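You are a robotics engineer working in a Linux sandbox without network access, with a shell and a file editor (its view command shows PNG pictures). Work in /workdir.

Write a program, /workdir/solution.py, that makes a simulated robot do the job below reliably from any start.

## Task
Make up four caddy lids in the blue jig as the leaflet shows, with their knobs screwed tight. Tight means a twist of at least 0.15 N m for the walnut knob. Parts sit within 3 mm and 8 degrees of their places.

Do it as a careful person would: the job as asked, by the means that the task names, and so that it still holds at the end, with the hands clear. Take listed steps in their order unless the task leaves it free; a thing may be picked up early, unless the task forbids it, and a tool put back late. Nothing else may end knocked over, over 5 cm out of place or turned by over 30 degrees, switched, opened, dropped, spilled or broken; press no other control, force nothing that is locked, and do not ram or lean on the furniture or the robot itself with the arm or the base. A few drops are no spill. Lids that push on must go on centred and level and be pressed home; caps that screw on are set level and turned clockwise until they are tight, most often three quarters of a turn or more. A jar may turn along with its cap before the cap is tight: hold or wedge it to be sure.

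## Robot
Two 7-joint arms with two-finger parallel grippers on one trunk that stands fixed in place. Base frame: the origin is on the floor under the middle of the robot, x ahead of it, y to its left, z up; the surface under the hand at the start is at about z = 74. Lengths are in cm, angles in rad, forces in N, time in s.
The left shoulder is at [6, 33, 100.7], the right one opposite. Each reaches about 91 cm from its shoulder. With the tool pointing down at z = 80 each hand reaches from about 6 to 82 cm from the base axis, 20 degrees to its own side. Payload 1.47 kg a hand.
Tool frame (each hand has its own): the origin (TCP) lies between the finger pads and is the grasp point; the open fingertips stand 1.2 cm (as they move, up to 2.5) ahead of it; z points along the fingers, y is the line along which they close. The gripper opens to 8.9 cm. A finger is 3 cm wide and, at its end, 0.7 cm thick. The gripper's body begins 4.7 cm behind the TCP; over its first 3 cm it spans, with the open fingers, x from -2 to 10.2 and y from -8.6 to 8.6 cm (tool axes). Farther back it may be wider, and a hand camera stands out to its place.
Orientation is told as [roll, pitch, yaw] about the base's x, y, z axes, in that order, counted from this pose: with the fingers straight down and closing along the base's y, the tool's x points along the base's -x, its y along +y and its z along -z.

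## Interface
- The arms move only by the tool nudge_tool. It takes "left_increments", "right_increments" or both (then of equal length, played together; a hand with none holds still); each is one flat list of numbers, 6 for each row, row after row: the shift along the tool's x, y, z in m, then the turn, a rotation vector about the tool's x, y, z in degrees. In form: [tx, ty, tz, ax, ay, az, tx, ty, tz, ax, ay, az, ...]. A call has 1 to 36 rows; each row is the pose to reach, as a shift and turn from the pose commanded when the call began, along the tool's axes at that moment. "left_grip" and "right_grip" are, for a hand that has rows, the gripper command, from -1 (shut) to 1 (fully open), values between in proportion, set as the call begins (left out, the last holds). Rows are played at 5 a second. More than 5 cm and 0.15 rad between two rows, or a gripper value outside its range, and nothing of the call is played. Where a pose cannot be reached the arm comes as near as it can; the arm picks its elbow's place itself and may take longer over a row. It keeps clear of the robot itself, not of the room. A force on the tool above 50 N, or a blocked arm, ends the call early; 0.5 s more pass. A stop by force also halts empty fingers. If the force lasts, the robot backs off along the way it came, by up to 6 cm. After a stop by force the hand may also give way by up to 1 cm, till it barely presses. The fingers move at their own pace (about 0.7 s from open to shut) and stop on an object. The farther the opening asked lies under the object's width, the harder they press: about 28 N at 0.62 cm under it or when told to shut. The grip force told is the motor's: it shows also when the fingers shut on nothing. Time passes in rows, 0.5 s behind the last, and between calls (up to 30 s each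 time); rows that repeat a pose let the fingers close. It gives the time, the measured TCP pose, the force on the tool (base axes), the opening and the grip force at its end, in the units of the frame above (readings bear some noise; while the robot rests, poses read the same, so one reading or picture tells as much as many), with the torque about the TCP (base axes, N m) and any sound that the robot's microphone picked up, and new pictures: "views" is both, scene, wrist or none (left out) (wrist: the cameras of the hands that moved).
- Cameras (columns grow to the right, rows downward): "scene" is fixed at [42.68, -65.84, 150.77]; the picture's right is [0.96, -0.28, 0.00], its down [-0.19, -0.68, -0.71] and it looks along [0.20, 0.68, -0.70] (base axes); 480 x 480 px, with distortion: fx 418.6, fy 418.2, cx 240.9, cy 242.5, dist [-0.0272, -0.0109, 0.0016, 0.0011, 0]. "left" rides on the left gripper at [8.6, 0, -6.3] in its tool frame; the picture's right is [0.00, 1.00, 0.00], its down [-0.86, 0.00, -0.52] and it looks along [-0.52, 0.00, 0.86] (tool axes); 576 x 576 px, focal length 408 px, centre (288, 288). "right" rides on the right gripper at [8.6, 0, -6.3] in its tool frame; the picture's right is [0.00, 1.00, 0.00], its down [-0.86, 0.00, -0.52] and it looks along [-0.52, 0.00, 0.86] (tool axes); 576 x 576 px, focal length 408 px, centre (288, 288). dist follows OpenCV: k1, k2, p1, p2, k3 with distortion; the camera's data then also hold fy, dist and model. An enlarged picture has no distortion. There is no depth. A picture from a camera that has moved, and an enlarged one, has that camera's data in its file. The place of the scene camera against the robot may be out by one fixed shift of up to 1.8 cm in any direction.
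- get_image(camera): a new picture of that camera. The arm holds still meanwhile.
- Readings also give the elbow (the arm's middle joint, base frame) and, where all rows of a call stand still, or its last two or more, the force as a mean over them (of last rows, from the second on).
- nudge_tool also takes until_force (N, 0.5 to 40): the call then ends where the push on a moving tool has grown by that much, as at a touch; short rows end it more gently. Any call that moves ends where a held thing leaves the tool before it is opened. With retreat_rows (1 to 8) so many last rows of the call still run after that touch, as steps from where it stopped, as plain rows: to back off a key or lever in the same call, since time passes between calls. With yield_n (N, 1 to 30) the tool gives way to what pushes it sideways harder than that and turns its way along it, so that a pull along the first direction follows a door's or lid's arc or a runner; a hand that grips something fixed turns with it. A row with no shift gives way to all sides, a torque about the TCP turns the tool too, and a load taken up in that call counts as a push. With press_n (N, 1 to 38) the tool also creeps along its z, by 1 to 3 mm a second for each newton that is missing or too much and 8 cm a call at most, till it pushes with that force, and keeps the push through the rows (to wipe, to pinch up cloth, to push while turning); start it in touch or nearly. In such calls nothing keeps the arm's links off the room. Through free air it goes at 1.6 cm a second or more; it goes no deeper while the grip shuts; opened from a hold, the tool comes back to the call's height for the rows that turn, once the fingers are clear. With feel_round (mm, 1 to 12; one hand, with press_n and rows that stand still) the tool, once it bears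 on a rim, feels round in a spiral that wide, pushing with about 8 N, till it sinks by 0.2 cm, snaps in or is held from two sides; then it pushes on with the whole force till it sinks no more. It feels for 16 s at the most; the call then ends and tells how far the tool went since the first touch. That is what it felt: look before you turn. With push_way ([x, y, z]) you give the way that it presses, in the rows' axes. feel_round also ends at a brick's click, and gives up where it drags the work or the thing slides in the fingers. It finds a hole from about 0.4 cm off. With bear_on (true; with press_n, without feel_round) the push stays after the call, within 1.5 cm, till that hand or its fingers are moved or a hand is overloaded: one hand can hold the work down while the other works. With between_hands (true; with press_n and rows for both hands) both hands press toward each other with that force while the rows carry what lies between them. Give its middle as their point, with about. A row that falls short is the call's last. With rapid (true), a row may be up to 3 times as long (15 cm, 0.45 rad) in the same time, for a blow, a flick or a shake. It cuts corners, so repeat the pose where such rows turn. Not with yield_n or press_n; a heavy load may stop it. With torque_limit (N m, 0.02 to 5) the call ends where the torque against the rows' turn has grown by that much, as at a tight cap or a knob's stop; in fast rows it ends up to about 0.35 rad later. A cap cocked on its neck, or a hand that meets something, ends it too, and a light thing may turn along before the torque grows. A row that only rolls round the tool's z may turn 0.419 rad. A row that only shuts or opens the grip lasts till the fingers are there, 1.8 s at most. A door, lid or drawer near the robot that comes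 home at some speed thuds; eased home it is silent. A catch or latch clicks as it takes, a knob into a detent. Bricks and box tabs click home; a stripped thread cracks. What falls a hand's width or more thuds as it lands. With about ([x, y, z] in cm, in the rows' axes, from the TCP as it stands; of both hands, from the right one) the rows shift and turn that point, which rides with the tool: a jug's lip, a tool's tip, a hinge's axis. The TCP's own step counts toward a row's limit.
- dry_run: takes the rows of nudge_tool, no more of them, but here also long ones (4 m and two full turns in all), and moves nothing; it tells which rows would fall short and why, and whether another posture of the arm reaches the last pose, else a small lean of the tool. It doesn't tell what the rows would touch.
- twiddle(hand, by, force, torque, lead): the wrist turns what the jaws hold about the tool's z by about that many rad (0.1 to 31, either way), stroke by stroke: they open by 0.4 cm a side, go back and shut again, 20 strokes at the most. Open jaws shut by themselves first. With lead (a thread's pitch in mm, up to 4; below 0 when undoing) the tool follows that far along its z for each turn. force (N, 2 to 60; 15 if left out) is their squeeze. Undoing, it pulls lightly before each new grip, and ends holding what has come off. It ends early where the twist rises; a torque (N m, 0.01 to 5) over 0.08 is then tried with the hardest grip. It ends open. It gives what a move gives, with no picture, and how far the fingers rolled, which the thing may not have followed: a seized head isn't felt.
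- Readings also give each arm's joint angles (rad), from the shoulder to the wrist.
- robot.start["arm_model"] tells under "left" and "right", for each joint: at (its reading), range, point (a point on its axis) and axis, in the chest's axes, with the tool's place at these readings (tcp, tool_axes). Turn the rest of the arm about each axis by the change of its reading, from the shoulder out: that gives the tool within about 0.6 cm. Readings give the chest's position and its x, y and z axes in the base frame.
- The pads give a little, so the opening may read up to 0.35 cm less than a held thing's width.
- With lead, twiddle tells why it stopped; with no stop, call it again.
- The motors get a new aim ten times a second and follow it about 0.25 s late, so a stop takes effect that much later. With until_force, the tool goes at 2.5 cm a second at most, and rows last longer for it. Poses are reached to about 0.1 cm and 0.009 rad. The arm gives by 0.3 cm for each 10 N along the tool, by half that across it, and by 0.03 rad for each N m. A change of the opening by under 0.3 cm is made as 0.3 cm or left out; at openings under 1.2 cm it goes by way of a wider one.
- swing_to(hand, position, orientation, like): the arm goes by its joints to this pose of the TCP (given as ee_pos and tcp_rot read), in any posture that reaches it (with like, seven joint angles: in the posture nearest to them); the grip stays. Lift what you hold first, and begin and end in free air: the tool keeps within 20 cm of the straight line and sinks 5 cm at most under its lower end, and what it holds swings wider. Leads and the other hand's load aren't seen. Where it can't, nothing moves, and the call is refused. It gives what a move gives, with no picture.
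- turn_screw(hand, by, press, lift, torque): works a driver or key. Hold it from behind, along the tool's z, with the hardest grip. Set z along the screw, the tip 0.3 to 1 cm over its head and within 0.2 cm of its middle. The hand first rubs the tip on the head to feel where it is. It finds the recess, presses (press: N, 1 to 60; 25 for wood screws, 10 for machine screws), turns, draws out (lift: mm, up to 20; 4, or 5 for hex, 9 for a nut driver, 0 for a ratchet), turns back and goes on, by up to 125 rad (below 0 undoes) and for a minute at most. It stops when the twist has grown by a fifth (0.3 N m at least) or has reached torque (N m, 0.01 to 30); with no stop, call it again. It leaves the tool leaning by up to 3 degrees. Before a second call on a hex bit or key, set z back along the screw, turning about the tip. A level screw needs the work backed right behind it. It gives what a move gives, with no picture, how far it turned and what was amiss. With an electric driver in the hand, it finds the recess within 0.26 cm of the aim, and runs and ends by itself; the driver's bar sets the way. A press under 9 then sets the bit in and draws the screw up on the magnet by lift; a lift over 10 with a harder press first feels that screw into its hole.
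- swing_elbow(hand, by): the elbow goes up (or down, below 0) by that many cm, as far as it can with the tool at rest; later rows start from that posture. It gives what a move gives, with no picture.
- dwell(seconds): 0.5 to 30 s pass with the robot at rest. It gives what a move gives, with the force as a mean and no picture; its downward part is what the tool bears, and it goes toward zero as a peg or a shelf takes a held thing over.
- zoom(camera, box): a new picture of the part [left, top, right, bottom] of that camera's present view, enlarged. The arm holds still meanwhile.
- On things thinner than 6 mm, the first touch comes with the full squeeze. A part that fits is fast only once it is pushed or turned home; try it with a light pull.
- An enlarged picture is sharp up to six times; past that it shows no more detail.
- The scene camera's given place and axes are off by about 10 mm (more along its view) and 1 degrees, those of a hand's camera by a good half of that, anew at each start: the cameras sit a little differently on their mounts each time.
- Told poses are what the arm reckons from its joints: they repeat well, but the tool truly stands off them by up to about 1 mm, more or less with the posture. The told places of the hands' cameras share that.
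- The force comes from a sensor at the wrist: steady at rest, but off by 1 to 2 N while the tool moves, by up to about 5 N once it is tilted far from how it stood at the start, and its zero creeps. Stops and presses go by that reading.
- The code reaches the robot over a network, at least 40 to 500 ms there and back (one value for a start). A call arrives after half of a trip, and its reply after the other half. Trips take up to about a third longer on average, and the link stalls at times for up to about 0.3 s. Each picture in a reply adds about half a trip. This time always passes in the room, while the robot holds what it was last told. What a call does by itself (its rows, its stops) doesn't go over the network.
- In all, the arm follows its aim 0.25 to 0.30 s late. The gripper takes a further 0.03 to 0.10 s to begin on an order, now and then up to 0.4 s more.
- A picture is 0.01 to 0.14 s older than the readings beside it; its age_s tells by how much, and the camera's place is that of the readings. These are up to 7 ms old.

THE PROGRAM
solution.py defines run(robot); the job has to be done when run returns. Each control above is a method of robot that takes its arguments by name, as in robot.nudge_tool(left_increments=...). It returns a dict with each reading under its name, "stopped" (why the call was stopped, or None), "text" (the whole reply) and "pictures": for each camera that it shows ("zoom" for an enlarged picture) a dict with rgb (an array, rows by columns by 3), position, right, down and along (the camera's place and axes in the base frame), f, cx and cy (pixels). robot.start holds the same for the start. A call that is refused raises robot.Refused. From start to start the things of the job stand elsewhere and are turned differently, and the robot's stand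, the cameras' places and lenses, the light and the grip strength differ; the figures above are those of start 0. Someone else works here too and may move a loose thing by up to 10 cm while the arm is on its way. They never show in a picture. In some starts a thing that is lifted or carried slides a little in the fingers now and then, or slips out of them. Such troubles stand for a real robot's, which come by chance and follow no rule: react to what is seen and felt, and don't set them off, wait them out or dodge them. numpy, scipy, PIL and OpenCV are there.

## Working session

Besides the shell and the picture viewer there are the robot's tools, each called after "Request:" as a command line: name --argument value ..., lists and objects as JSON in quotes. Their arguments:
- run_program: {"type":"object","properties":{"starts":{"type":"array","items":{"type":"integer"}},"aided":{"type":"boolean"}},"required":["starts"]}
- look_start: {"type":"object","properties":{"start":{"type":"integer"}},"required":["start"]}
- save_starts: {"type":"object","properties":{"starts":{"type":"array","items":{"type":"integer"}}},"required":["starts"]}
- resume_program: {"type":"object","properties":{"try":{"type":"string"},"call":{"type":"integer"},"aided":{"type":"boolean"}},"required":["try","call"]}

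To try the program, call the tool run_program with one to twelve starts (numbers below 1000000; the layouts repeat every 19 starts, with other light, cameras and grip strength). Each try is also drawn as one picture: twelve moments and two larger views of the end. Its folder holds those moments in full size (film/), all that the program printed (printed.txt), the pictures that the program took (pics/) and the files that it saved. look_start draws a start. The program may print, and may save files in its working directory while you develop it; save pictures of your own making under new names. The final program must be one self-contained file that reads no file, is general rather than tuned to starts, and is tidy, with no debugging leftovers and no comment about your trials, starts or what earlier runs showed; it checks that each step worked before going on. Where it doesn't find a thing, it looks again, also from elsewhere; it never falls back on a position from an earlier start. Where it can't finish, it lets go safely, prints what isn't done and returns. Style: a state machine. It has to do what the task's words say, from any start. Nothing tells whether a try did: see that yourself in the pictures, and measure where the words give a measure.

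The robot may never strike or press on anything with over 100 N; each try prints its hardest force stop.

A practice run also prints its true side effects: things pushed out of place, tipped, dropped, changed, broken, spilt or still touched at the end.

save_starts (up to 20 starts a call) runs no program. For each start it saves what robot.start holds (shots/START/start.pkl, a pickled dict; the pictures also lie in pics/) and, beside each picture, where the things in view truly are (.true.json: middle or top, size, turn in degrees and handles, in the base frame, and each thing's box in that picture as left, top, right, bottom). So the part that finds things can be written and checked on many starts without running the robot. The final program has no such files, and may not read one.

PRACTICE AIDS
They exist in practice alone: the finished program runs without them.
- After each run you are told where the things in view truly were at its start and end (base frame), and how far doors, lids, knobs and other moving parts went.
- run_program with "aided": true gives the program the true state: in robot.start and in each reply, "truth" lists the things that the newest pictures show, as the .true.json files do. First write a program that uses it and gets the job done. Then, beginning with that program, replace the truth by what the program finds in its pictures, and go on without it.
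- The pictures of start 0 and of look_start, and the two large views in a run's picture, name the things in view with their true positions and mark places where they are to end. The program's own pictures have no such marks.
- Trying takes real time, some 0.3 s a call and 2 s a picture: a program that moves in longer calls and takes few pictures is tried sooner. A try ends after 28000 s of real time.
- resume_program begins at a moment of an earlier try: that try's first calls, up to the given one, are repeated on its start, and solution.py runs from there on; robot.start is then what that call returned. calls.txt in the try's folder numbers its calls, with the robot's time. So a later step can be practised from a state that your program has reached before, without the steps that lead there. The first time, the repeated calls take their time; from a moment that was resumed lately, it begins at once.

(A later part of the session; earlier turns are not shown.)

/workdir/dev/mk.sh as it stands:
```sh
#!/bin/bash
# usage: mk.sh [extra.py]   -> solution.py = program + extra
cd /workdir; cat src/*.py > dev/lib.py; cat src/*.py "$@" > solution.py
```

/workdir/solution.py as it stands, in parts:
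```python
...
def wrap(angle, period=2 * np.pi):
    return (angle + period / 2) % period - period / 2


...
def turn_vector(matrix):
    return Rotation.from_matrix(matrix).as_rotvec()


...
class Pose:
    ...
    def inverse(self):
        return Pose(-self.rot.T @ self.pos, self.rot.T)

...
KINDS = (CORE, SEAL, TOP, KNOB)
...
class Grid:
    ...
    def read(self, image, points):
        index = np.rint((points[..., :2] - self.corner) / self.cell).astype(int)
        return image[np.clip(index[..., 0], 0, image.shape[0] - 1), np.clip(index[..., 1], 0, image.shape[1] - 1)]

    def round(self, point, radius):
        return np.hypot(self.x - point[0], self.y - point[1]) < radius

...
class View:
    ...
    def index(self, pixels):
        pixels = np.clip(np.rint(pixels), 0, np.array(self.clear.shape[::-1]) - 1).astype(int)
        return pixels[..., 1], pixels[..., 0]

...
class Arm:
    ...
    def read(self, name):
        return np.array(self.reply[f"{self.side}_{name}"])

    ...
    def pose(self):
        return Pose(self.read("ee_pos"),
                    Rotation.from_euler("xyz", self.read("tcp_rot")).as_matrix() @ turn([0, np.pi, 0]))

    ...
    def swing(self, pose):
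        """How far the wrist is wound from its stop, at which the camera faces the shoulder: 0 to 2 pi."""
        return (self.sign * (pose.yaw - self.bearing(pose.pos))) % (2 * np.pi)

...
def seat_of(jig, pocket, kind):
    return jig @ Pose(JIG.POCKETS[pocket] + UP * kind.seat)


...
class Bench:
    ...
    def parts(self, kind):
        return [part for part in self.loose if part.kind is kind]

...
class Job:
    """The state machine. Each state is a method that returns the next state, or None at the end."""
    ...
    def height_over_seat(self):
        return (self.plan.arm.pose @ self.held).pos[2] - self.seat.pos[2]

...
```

```bash
cd /workdir && cat src/60_plan.py; cat dev/replay.py dev/calls.py dev/pic.py tmp/ed.py
```

```text
# ---------------------------------------------------------------- planning

PITCHES = np.radians([0, 6, -6, 10, -10, 15, -15, 22, -22, 30, -30, 38, 46, 52])
FINGER_ROOM = 1.6       # how much wider than a part the fingers open to take it
LOOK_BACK = 8.0         # how far back along the fingers a part is looked at before it is taken
AWKWARD = 8.0           # the cost from which it may pay to set a part down nearer first
FIRST_TURN = 1.6        # the least turn that a knob is given before the fingers first let go


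@dataclass
class Plan:
    """Which arm takes which part, and the tool's poses to take it and to put it down."""
    cost: float
    arm: Arm
    part: Part
    take: Pose
    put: Pose
    width: float            # of what the fingers close on
    opening: float          # with which they come down
    pocket: int = None      # None where the part is put down on the table
    pitch: float = 0.0      # how the hand leans over the pocket


def in_hand(part, take):
    """A part's pose in the frame of the tool that takes it, with its y turned to the closing line."""
    held = take.inverse() @ part
    return held @ Pose.level((0, 0, 0), held.inverse().yaw)


class Planner:
    """Weighs the ways of taking a part and putting it down by reach, room and lean."""

    def __init__(self, bench, arms):
        self.bench, self.arms = bench, arms
        self.failed = []

    def crowding(self, pose, hand, boxes):
        """How hemmed in the hand is at a pose and on its way there; infinite if it does not fit."""
        gap = min(self.bench.tall_gap(pose.backed(back) @ hand) for back in (0, LOOK_BACK / 2, LOOK_BACK))
        low = room(pose @ np.concatenate([hand, WRIST]), boxes) if gap > 0.5 else 0
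        return 3 * max(0, 1.2 - low) + 2 * max(0, 2 - gap) if low > 0.3 else np.inf

    def strain(self, arm, pose):
        """How awkward a pose is for the arm; infinite if it cannot be taken."""
        if not (arm.reaches(pose, 0.6) and arm.reaches(pose.backed(LOOK_BACK), 0.3)):
            return np.inf
        out = np.linalg.norm((pose.backed(10).pos - arm.shoulder)[:2])
        misgivings = sum(other is arm and apart(tried, pose) < 2 and np.trace(tried.rot.T @ pose.rot) > 2.7
                         for other, tried in self.failed)
        askew = np.linalg.norm(pose.rot[:2, 2]) - pose.rot[:2, 2] @ unit((pose.pos - arm.shoulder)[:2])
        return (0.6 * max(0, 3 - arm.slack(pose)) + 0.1 * max(0, 35 - out) + 3 * misgivings + 2 * askew ** 2
                + 3 * max(0, abs(arm.swing(pose) - np.pi) - 2.5) + 2 * max(0, -arm.sign * arm.bearing(pose.pos) - 0.7))

    def scope(self, arm, pose, axis, way):
        """How far the hand can turn about the plumb line through axis: anticlockwise for way 1."""
        hand, angle = hand_points(KNOB.width + FINGER_ROOM), 0.0
        while angle < 6:
            turned = pose.spun(way * (angle + 0.1), axis)
            if (arm.slack(turned) < 0.5 or abs(arm.swing(turned) - np.pi) > np.pi - SWING_LIMIT - 0.15
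                    or self.bench.tall_gap(turned @ hand) < 1):
                break
            angle += 0.1
        return angle

    # -------- straight into the jig

    def grasps(self, arm, kind, place, pitch, boxes, turning=False):
        """Usual tool poses for a level part, each with its cost. With turning there is room to start a thread."""
        hand, options = hand_points(kind.width + FINGER_ROOM), []
        for yaw in place.yaw + np.arange(0, 2 * np.pi - 0.01, QUARTER if kind.square else np.pi / 12):
            pose = grasp(kind, place, yaw, pitch)
            cost = self.strain(arm, pose)
            if cost < np.inf:
                cost += self.crowding(pose, hand, boxes)
            if turning and cost < np.inf:
                scope = self.scope(arm, pose, place.pos, -1)
                cost += 0.3 * max(0, 4 - scope) if scope >= FIRST_TURN else np.inf
            if cost < np.inf:
                options.append((cost, pose))
        return options

    def direct(self, parts):
        """The cheapest plan for each pair of a part and a pocket."""
        plans, kind = {}, self.bench.due
        boxes = {part: self.bench.boxes(part) for part in (*parts, None)}
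        for pitch, arm in product(PITCHES[np.abs(PITCHES) < np.radians(16 if kind is KNOB else 31)], self.arms):
            takes = [(*option, part) for part in parts
                     for option in self.grasps(arm, kind, part.pose, pitch, boxes[part])]
            puts = [(*option, pocket) for pocket in self.bench.open_pockets(kind) if takes for option in
                    self.grasps(arm, kind, seat_of(arm.jig, pocket, kind), pitch, boxes[None], turning=kind is KNOB)]
            for (first, take, part), (second, put, pocket) in product(takes, puts):
                cost = 7 * abs(pitch) + first + second + 0.15 * abs(wrap(take.yaw - put.yaw))
                if (part, pocket) not in plans or cost < plans[part, pocket].cost:
                    plans[part, pocket] = Plan(cost, arm, part, take, put, kind.width, kind.width + FINGER_ROOM,
                                               pocket, pitch)
        return plans

    def in_place(self, part):
        """The plan for screwing on a knob that stands on its stud."""
        place, boxes = Pose(part.pose.pos), self.bench.boxes(part)
        plans = [Plan(cost + 7 * abs(pitch), arm, part, pose, pose, KNOB.width, KNOB.width + FINGER_ROOM,
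                      part.pocket, pitch)
                 for pitch, arm in product(PITCHES[:7], self.arms)
                 for cost, pose in self.grasps(arm, KNOB, place, pitch, boxes, turning=True)]
        return min(plans, key=attrgetter("cost"), default=None)

    # -------- by way of the table

    def takes(self, part):
        """Yields cost, pose, width and opening of the ways in which a hand fits on a part as it lies."""
        boxes = self.bench.boxes(part)
        for grip, spare in product(part.kind.grips, (FINGER_ROOM, 0.8)):
            frame, tip = part.pose @ grip.frame, fingertip(grip.width)
            roll = np.arcsin(np.clip(frame.rot[2, 1], -1, 1))
            face = frame @ (lattice(1, 0.2, np.eye(3)[[0, 2]]) * (grip.halves[0], 0, grip.halves[1]) * 0.91)
            hand = np.concatenate([hand_points(grip.width + spare), finger_points(grip.width, ((1.2, 0, 0),))])
            for pitch, aside in product(PITCHES if abs(roll) < 0.75 else (), (0, 0.9, -0.9)):
                for depth in np.arange(1.2, -2.5, -0.15):
                    pose = Pose.tool(frame.pos, frame.yaw, pitch, roll).nudged([aside, 0, depth - tip, 0, 0, 0])
                    across, _, along = (pose.inverse() @ face).T
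                    area = 4 * np.prod(grip.halves) * np.mean((np.abs(across) < 1.2) & (along < tip))
                    if area < 0.3:
                        break
                    cost = self.crowding(pose, hand, boxes)
                    if cost < np.inf:
                        yield (cost + grip.cost + 2 * (FINGER_ROOM - spare) + 3 * abs(pitch) + 5 * abs(roll)
                               + abs(aside) + 4 * max(0, 1.2 - area), pose, grip.width, grip.width + spare)
                        break

    @staticmethod
    def rests(kind, held, opening):
        """Costs and tool poses, the best first, for letting a held part go over the origin so that it ends upright.

        A part that cannot be turned so far at once is laid on its side.
        """
        hand, options = hand_points(opening), []
        for pitch in np.radians(np.arange(-30, 61, 3)):
            tool = Pose.tool((0, 0, 0), 0, pitch)
            part = tool @ held
            under = (part @ kind.shape.corners)[:, 2].min()
            drop = max(0, under - (tool @ hand)[:, 2].min() + 0.1)
            tilt = min(part.tilt, np.pi - part.tilt) if kind is SEAL else part.tilt
            cost = 5 * tilt / kind.topple if tilt < kind.topple else 14 + 8 * abs(tilt - QUARTER)
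            options.append((cost + 3 * drop + 2 * abs(pitch),
                            tool.shifted([*-(part @ kind.middle)[:2], drop - under])))
        return sorted(options, key=itemgetter(0))

    def set_down(self, arm, kind, held, opening, start):
        """Cost and tool pose for putting a held part down at a free place that is handy for the arm."""
        handy = arm.shoulder + 55 * unit((self.bench.jig.pos - arm.shoulder) * (1, 0.5, 0))
        hand, boxes, best = hand_points(opening), self.bench.boxes(), (np.inf, None)
        for (cost, rest), spot, yaw in product(self.rests(kind, held, opening)[:8], self.bench.free_spots(handy),
                                               start.yaw + np.arange(12) * np.pi / 6):
            put = Pose.level(spot, yaw) @ rest
            cost += self.strain(arm, put) + 0.04 * apart(put, start) + 0.3 * abs(wrap(yaw - start.yaw))
            if cost < best[0]:
                best = min(best, (cost + self.crowding(put, hand, boxes), put), key=itemgetter(0))
        return best

    def relay(self, part):
        """The plan that brings a part, however it lies, to a free and handy place on the table."""
        options = []
        for cost, take, width, opening in self.takes(part):
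            held = in_hand(part.pose, take)
            strain, arm = min(((self.strain(arm, take), arm) for arm in self.arms), key=itemgetter(0))
            if strain < np.inf:
                options.append((cost + strain + self.rests(part.kind, held, opening)[0][0],
                                Plan(cost + strain, arm, part, take, None, width, opening)))
        plans = []
        for _, plan in sorted(options, key=itemgetter(0))[:6]:
            cost, put = self.set_down(plan.arm, part.kind, in_hand(part.pose, plan.take), plan.opening, plan.take)
            if put is not None:
                plans.append(replace(plan, cost=plan.cost + cost, put=put))
        return min(plans, key=attrgetter("cost"), default=None)

    def next_plan(self, busy):
        """Shares the parts out among the pockets and picks the next move; parts that lie astray come first."""
        parts, pockets = self.bench.parts(self.bench.due), self.bench.open_pockets(self.bench.due)
        for part in parts:
            plan = part.astray and (self.relay(part) if part.pocket is None else self.in_place(part))
            if plan:
                return plan
        parts = [part for part in parts if not part.astray]
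        direct = self.direct(parts)
        costs = [[min(direct[part, pocket].cost, AWKWARD) if (part, pocket) in direct else AWKWARD
                  for pocket in pockets] for part in parts]
        pairs = [(parts[i], pockets[k]) for i, k in zip(*linear_sum_assignment(np.reshape(costs, (-1, len(pockets)))))]
        plans = [direct[pair] for pair in pairs if pair in direct]
        if all(plan.cost >= AWKWARD for plan in plans):
            relays = [self.relay(part) for part, _ in pairs]
            plans += [replace(plan, cost=plan.cost + 2) for plan in relays if plan]
        return min(plans, key=lambda plan: plan.cost + 2 * (plan.arm is not busy), default=None)

    # -------- ways

    def kept_clear(self, arm, pose):
        """The pose, brought as far toward the shoulder as it takes to reach it and to stay off tall things."""
        pose, hand = arm.drawn_in(pose), hand_points(OPEN)
        for _ in range(15):
            if self.bench.tall_gap(pose @ hand) > 2:
                break
            pose = pose.shifted(unit((arm.shoulder - pose.pos) * (1, 1, 0)))
        return pose

    def route(self, arm, goal, height, step, opening):
        """Poses up to a height, across and down to the goal, drawn in as far as tall things and the reach ask."""
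        hand, start = hand_points(opening), arm.aim
        over = [pose.at_height(max(pose.pos[2], height)) for pose in (start, goal)]
        routes = []
        for inward in (0, 5, 10, 16, 24):
            drawn = [pose.shifted(inward * unit((arm.shoulder - pose.pos) * (1, 1, 0))) for pose in over]
            stops = [start]
            for stop in (over[0], *drawn, over[1]):
                if np.linalg.norm(stop.pos - stops[-1].pos) > 0.5 and np.linalg.norm(stop.pos - goal.pos) > 0.5:
                    stops.append(stop)
            poses = [pose for a, b in zip(stops, stops[1:] + [goal]) for pose in arm.path(a, b, step)]
            margins = np.array([min(self.bench.tall_gap(pose @ hand), 5 * arm.slack(pose)) for pose in poses])
            routes.append((np.square(np.maximum(2 - margins, 0)).sum() + 0.1 * inward, poses))
        return min(routes, key=itemgetter(0))[1]
from lib import *
import pickle,time,sys
np.set_printoptions(suppress=True,linewidth=200,precision=2)
class Replay:
    """job rebuilt from a run's pictures up to the end of the survey; view(i) = next picture at/after call i"""
    Refused=KeyError
    def __init__(s,run,survey=True):
        s.start,s.log=pickle.load(open(f'/workdir/runs/{run}/log.pkl','rb'));s.i=0
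        s.job=job=Job(s);s.arms={a.side:a for a in job.arms}
        def view_of(arm,*a,**k):
            job.busy=arm;return s.view(s.i)
        job.view_of=view_of
        if survey:
            st=job.locate_jig()
            while st==job.calibrate: st=st()
    def get_image(s,camera):
        r=s.log[s.i-1][2];return dict(r,pictures={c:dict(p,rgb=cv2.imdecode(p['rgb'],1)) for c,p in r['pictures'].items()})
    def view(s,i):
        while s.log[i][0]!='get_image': i+=1
        s.i=i+1;s.arm=arm=s.arms[s.log[i][1]['camera']]
        j=i-1
        while j>=0 and (s.log[j][0] in('get_image','dry_run') or isinstance(s.log[j][2],str)): j-=1
        arm.reply=s.log[j][2] if j>=0 else s.start;arm.aim=arm.pose
        return arm.look()
    def truth(s,i=None): return s.log[(i or s.i)-1][2].get('truth')
def draw(view,shape=None,pose=None,K=1,size=576,col=(255,0,0),im=None,centre=None):
    c=view.project(centre if centre is not None else pose.pos) if K>1 else np.array([288,288]);o=c-size/2/K
    if im is None: im=(255*(cv2.warpAffine(view.rgb,np.float32([[K,0,-K*o[0]],[0,K,-K*o[1]]]),(size,size),flags=cv2.INTER_CUBIC).clip(0,255)/255)**.7).astype(np.uint8)
    if shape is not None:
        for p in view.model_edges(shape,pose)[1]: cv2.circle(im,tuple(((p-o)*K).astype(int)),1,col,-1)
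    return im
def save(ims,n=3):
    ims=list(ims);ims+=[ims[0]*0]*(-len(ims)%n);cv2.imwrite('/workdir/tmp/a.png',np.vstack([np.hstack(ims[i:i+n]) for i in range(0,len(ims),n)])[...,::-1])
def benchmap(b):
    im=np.dstack([b.bare*120,b.low*120,((b.from_leaflet==0)|(b.from_others==0))*255]).astype(np.uint8)
    for p in b.loose: cv2.circle(im,tuple(np.rint((p.pose.pos[:2]-GRID.corner)/.3).astype(int)[::-1]),int(p.kind.width/.6),(255,255,255),1)
    return im[::-1,::-1]
import pickle,sys,numpy as np
st,log=pickle.load(open(f'/workdir/runs/{sys.argv[1]}/log.pkl','rb'))
for i in range(int(sys.argv[2]),min(len(log),int(sys.argv[3]))):
    n,k,r=log[i]
    if isinstance(r,str): print(i,n,'REFUSED',r[:200]);continue
    s='left' if any('left' in str(a) for a in (*k,k.get('hand'),k.get('camera'))) else 'right'
    if n=='dry_run': print(i,n,r['text'][:int(sys.argv[4]) if len(sys.argv)>4 else 60].replace('\n',' '));continue
    if n=='get_image': print(i,n);continue
    rows=np.reshape(k.get(s+'_increments',[0]*6),(-1,6));l=rows[-1]*[100,100,100,1,1,1]
    print(i,round(r['time_s']),s[0],n[:5],len(rows),l.round(1).tolist(),{a[:9]:np.round(b,2).tolist() for a,b in k.items() if 'incr' not in a and a not in('hand','like','push_way','position','orientation')},r[s+'_ee_pos'],round(np.degrees(r[s+'_tcp_rot'][2])),'F',r[s+'_force'],'M',r[s+'_moment'][2],'w',r[s+'_width'],r[s+'_grip_force'],(r['stopped'] or '')[:int(sys.argv[4]) if len(sys.argv)>4 else 70])
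import pickle,sys,numpy as np,cv2
# pic.py run:idx run:idx ... -> tmp/a.png
ims=[];L={}
for a in sys.argv[1:]:
    r,ii=a.split(':')
    L[r]=L.get(r) or pickle.load(open(f'/workdir/runs/{r}/log.pkl','rb'))[1]
    for i in map(int,ii.split(',')):
        while L[r][i][0]!='get_image': i+=1
        p=list(L[r][i][2]['pictures'].values())[0];im=cv2.imdecode(p['rgb'],1)[...,::-1]
        im=np.ascontiguousarray((255*(im/255)**.75).astype(np.uint8));cv2.putText(im,f'{r} {i}',(5,20),0,.6,(0,255,255),2);ims.append(im)
n=min(3,len(ims));ims+=[ims[0]*0]*(-len(ims)%n)
cv2.imwrite('/workdir/tmp/a.png',np.vstack([np.hstack(ims[i:i+n]) for i in range(0,len(ims),n)]))
def sub(f,a,b,n=1):
    f='/workdir/src/'+f if '/' not in f else f
    s=open(f).read(); assert a in s,(f,a); open(f,'w').write(s.replace(a,b) if n==0 else s.replace(a,b,n))
def between(f,a,b,new):
    f='/workdir/src/'+f if '/' not in f else f
    s=open(f).read(); i=s.index(a); j=s.index(b,i+1) if b else len(s); open(f,'w').write(s[:i]+new+s[j:])
```

```bash
cd /workdir && cat > dev/wrap.py <<'EOF'


# ---- development wrapper
import pickle as _pickle, time as _time, traceback as _tb, os as _os


class _Log:
    def __init__(self, robot):
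        self._r, self.start, self.Refused, self.log = robot, robot.start, robot.Refused, []
        self.t = 0

    def __getattr__(self, name):
        def call(**k):
            try:
                r = getattr(self._r, name)(**k)
            except self.Refused as e:
                self.log.append((name, k, str(e))); raise
            self.t = r.get("time_s", self.t)
            q = dict(r)
            if r.get("pictures"):
                q["pictures"] = {c: dict(p, rgb=cv2.imencode(".png", p["rgb"])[1]) for c, p in r["pictures"].items()}
            self.log.append((name, k, q))
            return r
        return call


_STATES = ("locate_jig calibrate choose search inspect approach take carry put_down align insert retry release "
           "start_thread screw tighten recover finish").split()
_BEFORE = {}
_snaps = {}


def _snap(job):
    d = {k: v for k, v in job.__dict__.items() if k not in _STATES and k != "robot"}
    keep = [(a, a.robot, a.reply) for a in job.arms]
    for a in job.arms:
        a.robot, a.reply = None, {k: v for k, v in a.reply.items() if k != "pictures"}
    import io, zlib
    class P(_pickle.Pickler):
        def persistent_id(self, o):
            return ("kind", o.name) if isinstance(o, Kind) else None
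        def reducer_override(self, o):
            if type(o) in (Pose, Part, Plan, Arm, Bench, Planner):
                return (tuple, ((),), None) if False else NotImplemented
            return NotImplemented
    def flat(o, memo={}):
        pass
    try:
        memo = {}
        def enc(o):
            if isinstance(o, Kind): return ("@kind", o.name)
            if type(o) in (Pose, Part, Plan, Arm, Bench, Planner):
                if id(o) in memo: return ("@ref", id(o))
                memo[id(o)] = 1
                return ("@obj", type(o).__name__, id(o), {k: enc(v) for k, v in o.__dict__.items()})
            if isinstance(o, list): return [enc(v) for v in o]
            if isinstance(o, tuple): return ("@tuple", [enc(v) for v in o])
            if isinstance(o, dict): return {k: enc(v) for k, v in o.items()}
            if isinstance(o, np.ndarray) and o.size > 10000 and o.dtype != bool: return o.astype(np.float16)
            return o
        return zlib.compress(_pickle.dumps(enc(d)), 1)
    finally:
        for a, r, q in keep:
            a.robot, a.reply = r, q


def _unsnap(job, blob, robot):
    import zlib
    memo, G = {}, globals()
    def dec(o):
        if isinstance(o, tuple):
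            if o[0] == "@kind": return next(k for k in KINDS if k.name == o[1])
            if o[0] == "@ref": return memo[o[1]]
            if o[0] == "@tuple": return tuple(dec(v) for v in o[1])
            x = memo[o[2]] = object.__new__(G[o[1]])
            x.__dict__.update({k: dec(v) for k, v in o[3].items()})
            return x
        if isinstance(o, list): return [dec(v) for v in o]
        if isinstance(o, dict): return {k: dec(v) for k, v in o.items()}
        if isinstance(o, np.ndarray) and o.dtype == np.float16: return o.astype(np.float32)
        return o
    job.__dict__.update(dec(_pickle.loads(zlib.decompress(blob))))
    for a in job.arms:
        a.robot = robot


def _trace(job, robot, out):
    np.set_printoptions(suppress=True, linewidth=200, precision=2)
    def say(*a):
        out(" ".join(str(x) for x in a))
    job.say = say
    def info(name):
        p = job.plan
        a = p.arm if p else job.busy
        if name == "calibrate": return f"{a.mount[:3]} {np.degrees(a.mount[3:])} {job.bench.jig.pos} {[len(job.bench.parts(k)) for k in KINDS]}"
        if name == "choose" and p: return f"{p.part.kind.name}{' ASTRAY' * p.part.astray} {p.part.pose.pos} {a.side} cost {p.cost:.1f} pitch {np.degrees(p.pitch):.0f} swing {np.degrees(a.swing(p.take)):.0f}>{np.degrees(a.swing(p.put)):.0f} pocket {p.pocket}"
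        if name in ("search", "inspect"): return f"{job.bench.stacks} {[len(job.bench.parts(k)) for k in KINDS]} leads {np.array(job.leads).round(1).tolist()}"
        if name == "approach": return f"{p.part.pose.pos}"
        if name == "take": return f"w {a.opening} f {a.read('grip_force')} held {job.held.pos if job.held else None}"
        if name == "align" and job.held and job.seat: return f"w {a.opening} seat {job.seat.pos - seat_of(a.jig, p.pocket, p.part.kind).pos}"
        if name == "insert" and job.held: return f"h {job.height_over_seat():.2f} off {((a.pose @ job.held).pos - job.seat.pos)[:2]} F {a.read('force')}"
        if name == "tighten": return f"{ {k: round(float(v), 3) for k, v in job.twists.items()} }"
        return ""
    def hook(name):
        f = getattr(Job, name)
        def g():
            n0, t0 = len(robot.log), _time.process_time()
            if name in ("choose", "recover", "inspect"):
                _snaps[n0, name] = _snap(job)
            try:
                if name in _BEFORE:
                    _BEFORE[name](job)
                return f(job)
            except Setback as e:
                say("   !!", name, e); raise
            finally:
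                try:
                    x = info(name)
                except Exception as e:
                    x = repr(e)
                dt = _time.process_time() - t0
                if x or name != "choose":
                    say(f"{robot.t:6.0f} #{n0}-{len(robot.log)} {name}", x, f"cpu {dt:.0f}" if dt > 5 else "")
        g.__name__ = name
        setattr(job, name, g)
    for name in _STATES:
        if hasattr(Job, name):
            hook(name)
    G = globals()
    for name in ("find_held", "find_seated"):
        def w(view, kind, e, *a, _f=G.setdefault("_o" + name, G[name]), _n=name):
            p, s = _f(view, kind, e, *a)
            o = e.inverse() @ p
            say("          ", _n, kind.name, o.pos, np.degrees(turn_vector(o.rot)), f"{s:.2f}")
            return p, s
        G[name] = w
    def w(*a, _f=G.setdefault("_ofind_astray", G["find_astray"])):
        p, s = _f(*a)
        say("           find_astray at", a[3], "->", p.pos, f"tilt {np.degrees(p.tilt):.0f} merit {s:.2f}")
        return p, s
    G["find_astray"] = w
    def w(*a, _f=G.setdefault("_ofind_rise", G["find_rise"])):
        r = _f(*a)
        say("           find_rise", np.round(r, 2))
        return r
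    G["find_rise"] = w


def _setup(job, robot):
    pass


def run(robot):
    robot = _Log(robot)
    f = open("trace.txt", "w")
    t = _time.time()
    try:
        job = _make(robot)
        _STATES.append("say")
        _trace(job, robot, lambda s: (f.write(s + "\n"), f.flush()))
        _setup(job, robot)
        job.run()
    except Exception:
        print(_tb.format_exc()[-900:])
    finally:
        _pickle.dump((robot.start, robot.log), open("log.pkl", "wb"))
        _pickle.dump(_snaps, open("snaps.pkl", "wb"))
        print(f"sim {robot.t:.0f} s, real {_time.time() - t:.0f} s, {len(robot.log)} calls, {_os.getcwd()[-20:]}")


def _make(robot):
    return Job(robot)
EOF
python - <<'EOF'
s=open('/workdir/dev/wrap.py').read()
i=s.index("    class P(_pickle.Pickler):");j=s.index("    try:\n        memo = {}")
s=s[:i]+s[j:]
s=s.replace("import io, zlib","import zlib")
open('/workdir/dev/wrap.py','w').write(s)
EOF
dev/mk.sh dev/wrap.py && python -c "import ast;ast.parse(open('solution.py').read())" && python -m pyflakes solution.py 2>&1 | head; ls runs; du -sh runs; df -h /workdir | tail -1
```

```text
python3.13: No module named pyflakes
002_start4
003_start4
004_start4
005_start4
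006_start4
007_start4
008_start0
008_start12
008_start16
008_start5
008_start7
008_start9
009_start4
010_start0
010_start23
010_start5
010_start7
606M	runs
/dev/vda        252G  2.1G   80G   3% /
```

Request:
run_program --starts '[0,5]'

```text
start 0: the program ran to its end; ended at 1038 s after 537 calls; force stops 0; side effects: none; picture: runs/011_start0/film.png
truly, at the start (base frame, cm): lid core middle [52.9, 22.2, 75.8], turned -176.0 degrees; lid seal middle [75.1, 33.7, 75.7], turned -90.0 degrees; bamboo top middle [59.4, -38.1, 74.6], turned 140.0 degrees; lid core middle [54.7, 44.0, 75.8], turned 1.0 degrees; lid seal middle [75.1, 24.7, 75.7], turned -90.0 degrees; bamboo top middle [52.8, -17.7, 74.6], turned -12.0 degrees; lid core middle [60.2, 29.9, 75.8], turned -149.0 degrees; lid seal middle [83.1, 33.7, 75.7], turned -90.0 degrees; bamboo top middle [83.0, -2.9, 74.6], turned 124.0 degrees; lid core middle [61.7, 51.7, 75.8], turned 14.0 degrees; lid seal middle [83.1, 24.7, 75.7], turned -90.0 degrees; bamboo top middle [61.2, -18.2, 74.6], turned -87.0 degrees; walnut knob middle [54.9, -4.4, 75.3], turned -82.0 degrees; walnut knob middle [55.9, -9.9, 75.3], turned 105.0 degrees; walnut knob middle [92.5, -22.8, 75.3], turned -7.0 degrees; walnut knob middle [65.1, -10.1, 75.3], turned -163.0 degrees
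truly, at the end (base frame, cm): lid core middle [63.2, 10.8, 76.6], turned 179.0 degrees; bamboo top middle [63.2, 1.2, 77.3], turned 178.0 degrees; lid core middle [63.2, 1.2, 76.6], turned -1.0 degrees; bamboo top middle [72.8, 10.8, 77.3], turned -1.0 degrees; lid core middle [72.8, 10.8, 76.6], turned 180.0 degrees; lid seal middle [72.8, 1.2, 76.4], turned -92.0 degrees; bamboo top middle [72.8, 1.2, 77.3], turned 87.0 degrees; lid core middle [72.8, 1.2, 76.6], turned -1.0 degrees; lid seal middle [72.8, 10.8, 76.4], turned -91.0 degrees; bamboo top middle [63.2, 10.8, 77.3], turned -91.0 degrees; walnut knob middle [63.2, 10.8, 79.2], turned 90.0 degrees; walnut knob middle [72.8, 10.8, 79.2], turned -75.0 degrees; walnut knob middle [72.8, 1.2, 79.2], turned 155.0 degrees; walnut knob middle [63.2, 1.2, 79.2], turned 7.0 degrees
All four lids are made up and tight.
The knob of lid 1 bore 0.181 N m.
The knob of lid 2 bore 0.234 N m.
The knob of lid 3 bore 0.189 N m.
The knob of lid 4 bore 0.204 N m.
sim 1038 s, real 1272 s, 537 calls, kdir/runs/011_start0

start 5: the program ran to its end; ended at 1139 s after 528 calls; force stops 0; side effects: none; picture: runs/011_start5/film.png
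truly, at the start (base frame, cm): lid core middle [31.9, -5.0, 75.8], turned 73.0 degrees; lid seal middle [51.5, 25.7, 75.7], turned -96.0 degrees; bamboo top middle [63.2, -6.8, 74.6], turned 63.0 degrees; lid core middle [29.0, 8.2, 75.8], turned -69.0 degrees; lid seal middle [50.6, 16.8, 75.7], turned -96.0 degrees; bamboo top middle [50.0, -24.8, 74.6], turned -96.0 degrees; lid core middle [32.7, 40.8, 75.8], turned -61.0 degrees; lid seal middle [59.4, 25.0, 75.7], turned -96.0 degrees; bamboo top middle [63.3, -22.9, 74.6], turned 78.0 degrees; lid core middle [51.1, 39.4, 75.8], turned 18.0 degrees; lid seal middle [58.5, 16.0, 75.7], turned -96.0 degrees; bamboo top middle [39.1, -26.2, 74.6], turned 147.0 degrees; walnut knob middle [51.3, -42.7, 75.3], turned -64.0 degrees; walnut knob middle [35.5, -38.1, 75.3], turned 176.0 degrees; walnut knob middle [35.4, -17.3, 75.3], turned -67.0 degrees; walnut knob middle [77.8, -27.0, 75.3], turned 155.0 degrees
truly, at the end (base frame, cm): lid core middle [43.2, -8.8, 76.6], turned 89.0 degrees; lid seal middle [52.8, 0.8, 76.4], turned -91.0 degrees; bamboo top middle [43.2, 0.8, 77.3], turned 88.0 degrees; lid core middle [52.8, -8.8, 76.6], turned -91.0 degrees; bamboo top middle [43.2, -8.8, 77.3], turned -92.0 degrees; lid core middle [43.2, 0.8, 76.6], turned -90.0 degrees; lid seal middle [52.8, -8.8, 76.4], turned -92.0 degrees; bamboo top middle [52.8, 0.8, 77.3], turned 89.0 degrees; lid core middle [52.8, 0.8, 76.6], turned 0.0 degrees; lid seal middle [43.2, -8.8, 76.4], turned -92.0 degrees; bamboo top middle [52.8, -8.8, 77.3], turned 178.0 degrees; walnut knob middle [52.8, -8.8, 79.2], turned 118.0 degrees; walnut knob middle [43.2, -8.8, 79.2], turned -10.0 degrees; walnut knob middle [52.8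, 0.8, 79.2], turned 103.0 degrees; walnut knob middle [43.2, 0.8, 79.2], turned -57.0 degrees; seal board middle [55.0, 20.9, 74.7], turned -96.0 degrees
All four lids are made up and tight.
The knob of lid 1 bore 0.197 N m.
The knob of lid 2 bore 0.181 N m.
The knob of lid 3 bore 0.229 N m.
The knob of lid 4 bore 0.186 N m.
sim 1139 s, real 1412 s, 528 calls, kdir/runs/011_start5
```

```bash
cd /workdir && cut -c1-150 runs/011_start0/trace.txt | grep -v "carry\|release" | head -220
```

```text
     0 #0-0 locate_jig  
    32 #0-26 calibrate [ 0.7  -0.33  0.62] [ 0.47  0.59 -0.22] [67.87  6.07 74.8 ] [0, 2, 4, 4] 
    64 #26-52 calibrate [0.09 0.08 0.31] [ 0.01 -0.04 -0.35] [67.89  6.17 74.77] [4, 4, 4, 4] 
    64 #52-52 choose core [54.34 44.18 73.99] left cost 0.0 pitch 0 swing 78>119 pocket 3 
    69 #52-55 approach [54.53 44.14 73.97] 
    74 #55-58 take w 4.39 f 28.2 held [0.   0.   3.22] 
           find_held core [-0.01  0.11 -0.04] [0.45 0.05 0.25] 0.76
    80 #61-62 align w 4.39 seat [0.   0.04 0.  ] 
    87 #62-64 insert h -0.06 off [-0.   -0.01] F [-0.1  0.5  0.1] 
           find_seated core [ 0.02 -0.06 -0.01] [-0.33 -0.29  0.09] 0.97
    90 #67-67 choose core [52.67 22.28 73.97] left cost 0.0 pitch 0 swing 198>201 pocket 2 
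    94 #67-70 approach [52.71 22.29 73.96] 
   101 #70-73 take w 4.39 f 27.8 held [0.  0.  3.2] 
           find_held core [ 0.15 -0.03  0.  ] [-0.03  0.09  0.45] 0.90
   104 #76-77 align w 4.39 seat [-0.01  0.01  0.02] 
   111 #77-79 insert h -0.04 off [-0.02 -0.04] F [0.  0.  0.3] 
           find_seated core [-0.02 -0.07 -0.04] [-0.5  -0.28 -0.16] 0.91
   115 #82-82 choose core [59.99 30.1  73.98] left cost 0.5 pitch 0 swing 214>199 pocket 0 
   117 #82-85 approach [59.99 30.1  73.98] 
   123 #85-88 take w 4.39 f 27.6 held [0.  0.  3.2] 
           find_held core [ 0.13 -0.03 -0.02] [-0.16 -0.    0.45] 0.85
   127 #91-92 align w 4.39 seat [ 0.03 -0.05 -0.01] 
   134 #92-94 insert h 0.08 off [ 0.01 -0.03] F [0.  0.1 0.6] 
           find_seated core [-0.   -0.07  0.04] [-0.53 -0.21 -0.13] 0.91
   137 #97-97 choose core [61.38 51.86 73.98] left cost 1.5 pitch 10 swing 175>206 pocket 1 
   141 #97-100 approach [61.57 51.77 73.96] 
   147 #100-103 take w 4.39 f 28.3 held [-0.42  0.    3.38] 
           find_held core [ 0.24 -0.05 -0.06] [ 0.32 -0.13  0.14] 0.81
   153 #106-107 align w 4.39 seat [-0.03 -0.02  0.04] 
   160 #107-109 insert h -0.08 off [-0.03 -0.01] F [0.3 0.  0.5] 
           find_seated core [-0.04 -0.05  0.01] [-0.62 -0.2   0.08] 0.88
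   164 #112-112 choose seal [74.81 33.91 75.5 ] left cost 0.2 pitch 0 swing 179>209 pocket 3 
   168 #112-115 approach [75.02 33.85 75.52] 
   175 #115-118 take w 5.07 f 27.6 held [-0.05  0.    1.87] 
           find_held seal [ 0.17 -0.02 -0.03] [-0.7  -0.36  0.43] 0.92
           find_seated core [ 0.   -0.01  0.04] [-0.05 -0.04  0.12] 0.74
   180 #121-122 align w 5.07 seat [ 0.   -0.01  0.04] 
   189 #122-125 insert h -0.05 off [-0.11  0.02] F [-0.2 -0.2  0.6] 
           find_seated seal [-0.1  -0.12  0.06] [-0.7   0.31 -0.35] 0.99
   192 #128-128 choose seal [75.   24.86 75.47] left cost 0.2 pitch 0 swing 187>201 pocket 2 
   196 #128-131 approach [74.97 24.87 75.53] 
   203 #131-134 take w 5.07 f 27.2 held [0.05 0.   1.84] 
           find_held seal [ 0.1  -0.05 -0.04] [-0.59  0.34  0.24] 0.94
           find_seated core [0.02 0.06 0.  ] [ 0.16  0.01 -0.27] 0.87
   207 #137-138 align w 5.07 seat [0.02 0.06 0.  ] 
   214 #138-140 insert h 0.02 off [ 0.01 -0.03] F [0.3 0.1 0.3] 
           find_seated seal [-0.08 -0.01  0.09] [-0.38  0.21  0.06] 0.99
   217 #143-143 choose seal [82.75 33.9  75.5 ] left cost 2.4 pitch 15 swing 179>206 pocket 1 
   220 #143-146 approach [82.99 33.8  75.49] 
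   227 #146-149 take w 5.12 f 27.2 held [-0.14  0.    2.18] 
           find_held seal [-0.02 -0.07  0.11] [-0.4   0.42  1.18] 0.82
           find_seated core [0.04 0.03 0.  ] [ 0.2  -0.19  0.21] 0.96
   232 #152-153 align w 5.12 seat [0.04 0.03 0.  ] 
   238 #153-155 insert h 0.10 off [ 0.02 -0.02] F [ 0.4 -0.5  1. ] 
           find_seated seal [-0.03  0.01  0.05] [-0.2   0.16 -0.78] 1.00
   242 #158-158 choose seal [82.99 24.81 75.47] left cost 2.8 pitch 15 swing 186>199 pocket 0 
   244 #158-161 approach [82.96 24.81 75.48] 
   251 #161-164 take w 5.07 f 27.4 held [-0.13 -0.    2.16] 
           find_held seal [ 0.02 -0.13  0.01] [-0.19 -0.67  0.57] 0.82
           find_seated core [0.06 0.01 0.  ] [ 0.2  -0.23 -0.14] 0.97
   255 #167-168 align w 5.07 seat [0.06 0.01 0.  ] 
   262 #168-170 insert h -0.01 off [-0.02  0.01] F [0.1 0.3 0.1] 
           find_seated seal [-0.02 -0.    0.05] [-0.19 -0.29  0.05] 1.00
   265 #173-173 choose top [ 52.67 -17.67  73.97] left cost 0.8 pitch 0 swing 216>199 pocket 0 
   270 #173-176 approach [ 52.75 -17.57  73.93] 
   276 #176-179 take w 5.64 f 27.7 held [0.   0.   2.52] 
           find_held top [ 0.02 -0.06  0.04] [-0.18  0.29  0.99] 0.96
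           find_seated seal [0.05 0.   0.05] [ 0.01 -0.02  0.02] 1.00
   281 #182-183 align w 5.64 seat [0.05 0.   0.05] 
   289 #183-185 insert h -0.05 off [ 0.03 -0.01] F [0.5 0.2 0. ] 
           find_seated top [-0.05 -0.03 -0.04] [-0.32  0.28  0.03] 0.97
   292 #188-188 choose top [ 59.57 -37.9   73.96] right cost 0.1 pitch 0 swing 214>210 pocket 3 
   304 #188-193 approach [ 59.39 -38.01  73.94] 
   309 #193-196 take w 5.59 f 28.0 held [0.   0.   2.49] 
           find_held top [ 0.13 -0.13 -0.08] [ 0.06 -0.57  0.83] 1.00
           find_seated seal [0.08 0.2  0.04] [ 0.15 -0.   -0.01] 0.98
   315 #199-200 align w 5.59 seat [0.07 0.2  0.04] 
   322 #200-202 insert h -0.13 off [-0.04  0.03] F [-0.3  0.3  0.4] 
           find_seated top [-0.    0.03 -0.1 ] [-0.24  0.19  0.  ] 0.91
   326 #205-205 choose top [ 61.02 -18.03  73.96] right cost 0.9 pitch 6 swing 192>217 pocket 2 
   328 #205-208 approach [ 61.08 -18.15  73.94] 
   334 #208-211 take w 5.59 f 27.6 held [-0.14  0.    2.6 ] 
           find_held top [ 0.1  -0.18  0.09] [-0.29 -0.33  0.48] 0.96
           find_seated seal [0.21 0.15 0.03] [ 0.05  0.01 -0.09] 0.96
   339 #214-215 align w 5.59 seat [0.21 0.15 0.03] 
   346 #215-217 insert h 0.03 off [-0.05  0.06] F [-0.7  0.3  0.7] 
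           find_seated top [-0.    0.03 -0.09] [0.08 0.3  0.13] 0.97
   350 #220-220 choose top [82.63 -2.5  73.98] right cost 4.9 pitch 30 swing 167>207 pocket 1 
   353 #220-223 approach [82.87 -2.86 73.9 ] 
   360 #223-226 take w 5.59 f 27.5 held [-1.06  0.    2.68] 
           find_held top [-0.   -0.03  0.18] [ 0.37 -0.02  0.31] 1.00
           find_seated seal [ 0.06 -0.06  0.02] [-0.   -0.11 -0.75] 0.91
   363 #229-230 align w 5.59 seat [ 0.06 -0.06  0.02] 
   371 #230-232 insert h -0.03 off [ 0.05 -0.04] F [-0.4  0.9  0.9] 
           find_seated top [ 0.    0.03 -0.13] [0.38 0.19 0.15] 0.96
   375 #235-235 choose knob [64.88 -9.9  74.03] right cost 0.0 pitch 0 swing 81>90 pocket 3 
   383 #235-238 approach [ 64.98 -10.1   74.06] 
   389 #238-241 take w 2.55 f 28.1 held [0.   0.   2.99] 
           find_held knob [-0.13 -0.01  0.07] [ 0.03 -0.64 -0.  ] 0.77
           find_seated top [ 0.06  0.07 -0.05] [ 0.2  -0.21  0.21] 0.80
   392 #244-245 align w 2.55 seat [ 0.06  0.07 -0.05] 
   397 #245-247 insert h 0.18 off [-0.03  0.03] F [-0.5  0.5  0.1] 
           find_rise 0.45
   408 #247-252 start_thread  
   536 #252-287 screw  
   542 #287-293 tighten {3: 0.204} 
           find_seated knob [0.07 0.1  0.11] [ 1.42  0.93 -0.  ] 0.95
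   545 #296-296 choose knob [54.82 -4.29 73.99] left cost 0.0 pitch 0 swing 307>291 pocket 2 
   562 #296-304 approach [54.83 -4.33 74.  ] 
   568 #304-307 take w 2.55 f 28.0 held [0.   0.   3.01] 
           find_held knob [-0.13 -0.04  0.15] [ 0.12 -0.1  -0.  ] 0.82
           find_seated top [ 0.11 -0.01 -0.05] [ 0.15 -0.07 -0.03] 0.93
   572 #310-311 align w 2.55 seat [ 0.11 -0.01 -0.05] 
   577 #311-313 insert h 0.19 off [-0.01 -0.  ] F [0.6 0.3 0.3] 
           find_rise 0.29
   585 #313-318 start_thread  
   644 #318-342 screw  
   648 #342-346 tighten {3: 0.204, 2: 0.189} 
           find_seated knob [0.05 0.08 0.05] [1.32 0.14 0.  ] 0.79
   651 #349-349 choose knob [ 55.78 -10.06  74.04] left cost 0.6 pitch 0 swing 296>274 pocket 0 
   658 #349-352 approach [55.76 -9.78 74.  ] 
   664 #352-355 take w 2.55 f 28.1 held [0.   0.   3.06] 
           find_held knob [-0.08 -0.06  0.09] [-0.11 -0.04 -0.  ] 0.82
           find_seated top [ 0.08 -0.03 -0.03] [ 0.13 -0.02  0.03] 0.91
   669 #358-359 align w 2.55 seat [ 0.08 -0.03 -0.03] 
   673 #359-361 insert h 0.12 off [-0.02  0.01] F [0.3 0.  0.2] 
           find_rise 0.25
   681 #361-366 start_thread  
   741 #366-390 screw  
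   746 #390-395 tighten {3: 0.204, 2: 0.189, 0: 0.181} 
           find_seated knob [0.04 0.05 0.02] [ 1.21 -0.14 -0.  ] 0.71
   749 #398-398 choose knob [ 92.4 -22.1  74. ] right cost 11.1 pitch 0 swing 187>199 pocket None 
   763 #398-403 approach [ 92.47 -22.71  74.02] 
   769 #403-406 take w 2.55 f 28.1 held [-2.09 -0.    2.25] 
           find_held knob [-0.06 -0.03  0.18] [-0.09 -0.46 -0.  ] 1.00
   784 #409-415 put_down  
           find_astray at [ 64.2 -13.   75.5] -> [ 64.19 -13.14  74.17] tilt 4 merit 0.53
   798 #415-427 inspect [4, 3, 4, 4] [0, 0, 0, 1] leads [] 
   798 #427-427 choose knob [ 64.24 -13.06  74.01] left cost 2.5 pitch 15 swing 219>221 pocket 1 
   810 #427-432 approach [ 64.13 -12.88  74.  ] 
   816 #432-435 take w 2.55 f 27.5 held [-0.43  0.    3.25] 
           find_held knob [-0.06 -0.1  -0.06] [-0.06 -3.12 -0.  ] 0.78
           find_seated top [ 0.04 -0.05 -0.02] [-0.03 -0.16 -0.57] 0.98
   821 #438-439 align w 2.55 seat [ 0.04 -0.05 -0.02] 
   826 #439-441 insert h 0.12 off [-0.01 -0.07] F [ 0.7  0.5 -0.9] 
           find_rise 0.1
   835 #441-446 start_thread  
   995 #446-502 screw  
  1016 #502-520 tighten {3: 0.204, 2: 0.189, 0: 0.181, 1: 0.234} 
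           find_seated knob [-0.06 -0.08  0.05] [-0.63  1.44 -0.  ] 1.00
  1033 #523-535 inspect [4, 4, 4, 4] [0, 0, 0, 0] leads [] 
  1038 #535-537 finish  
```

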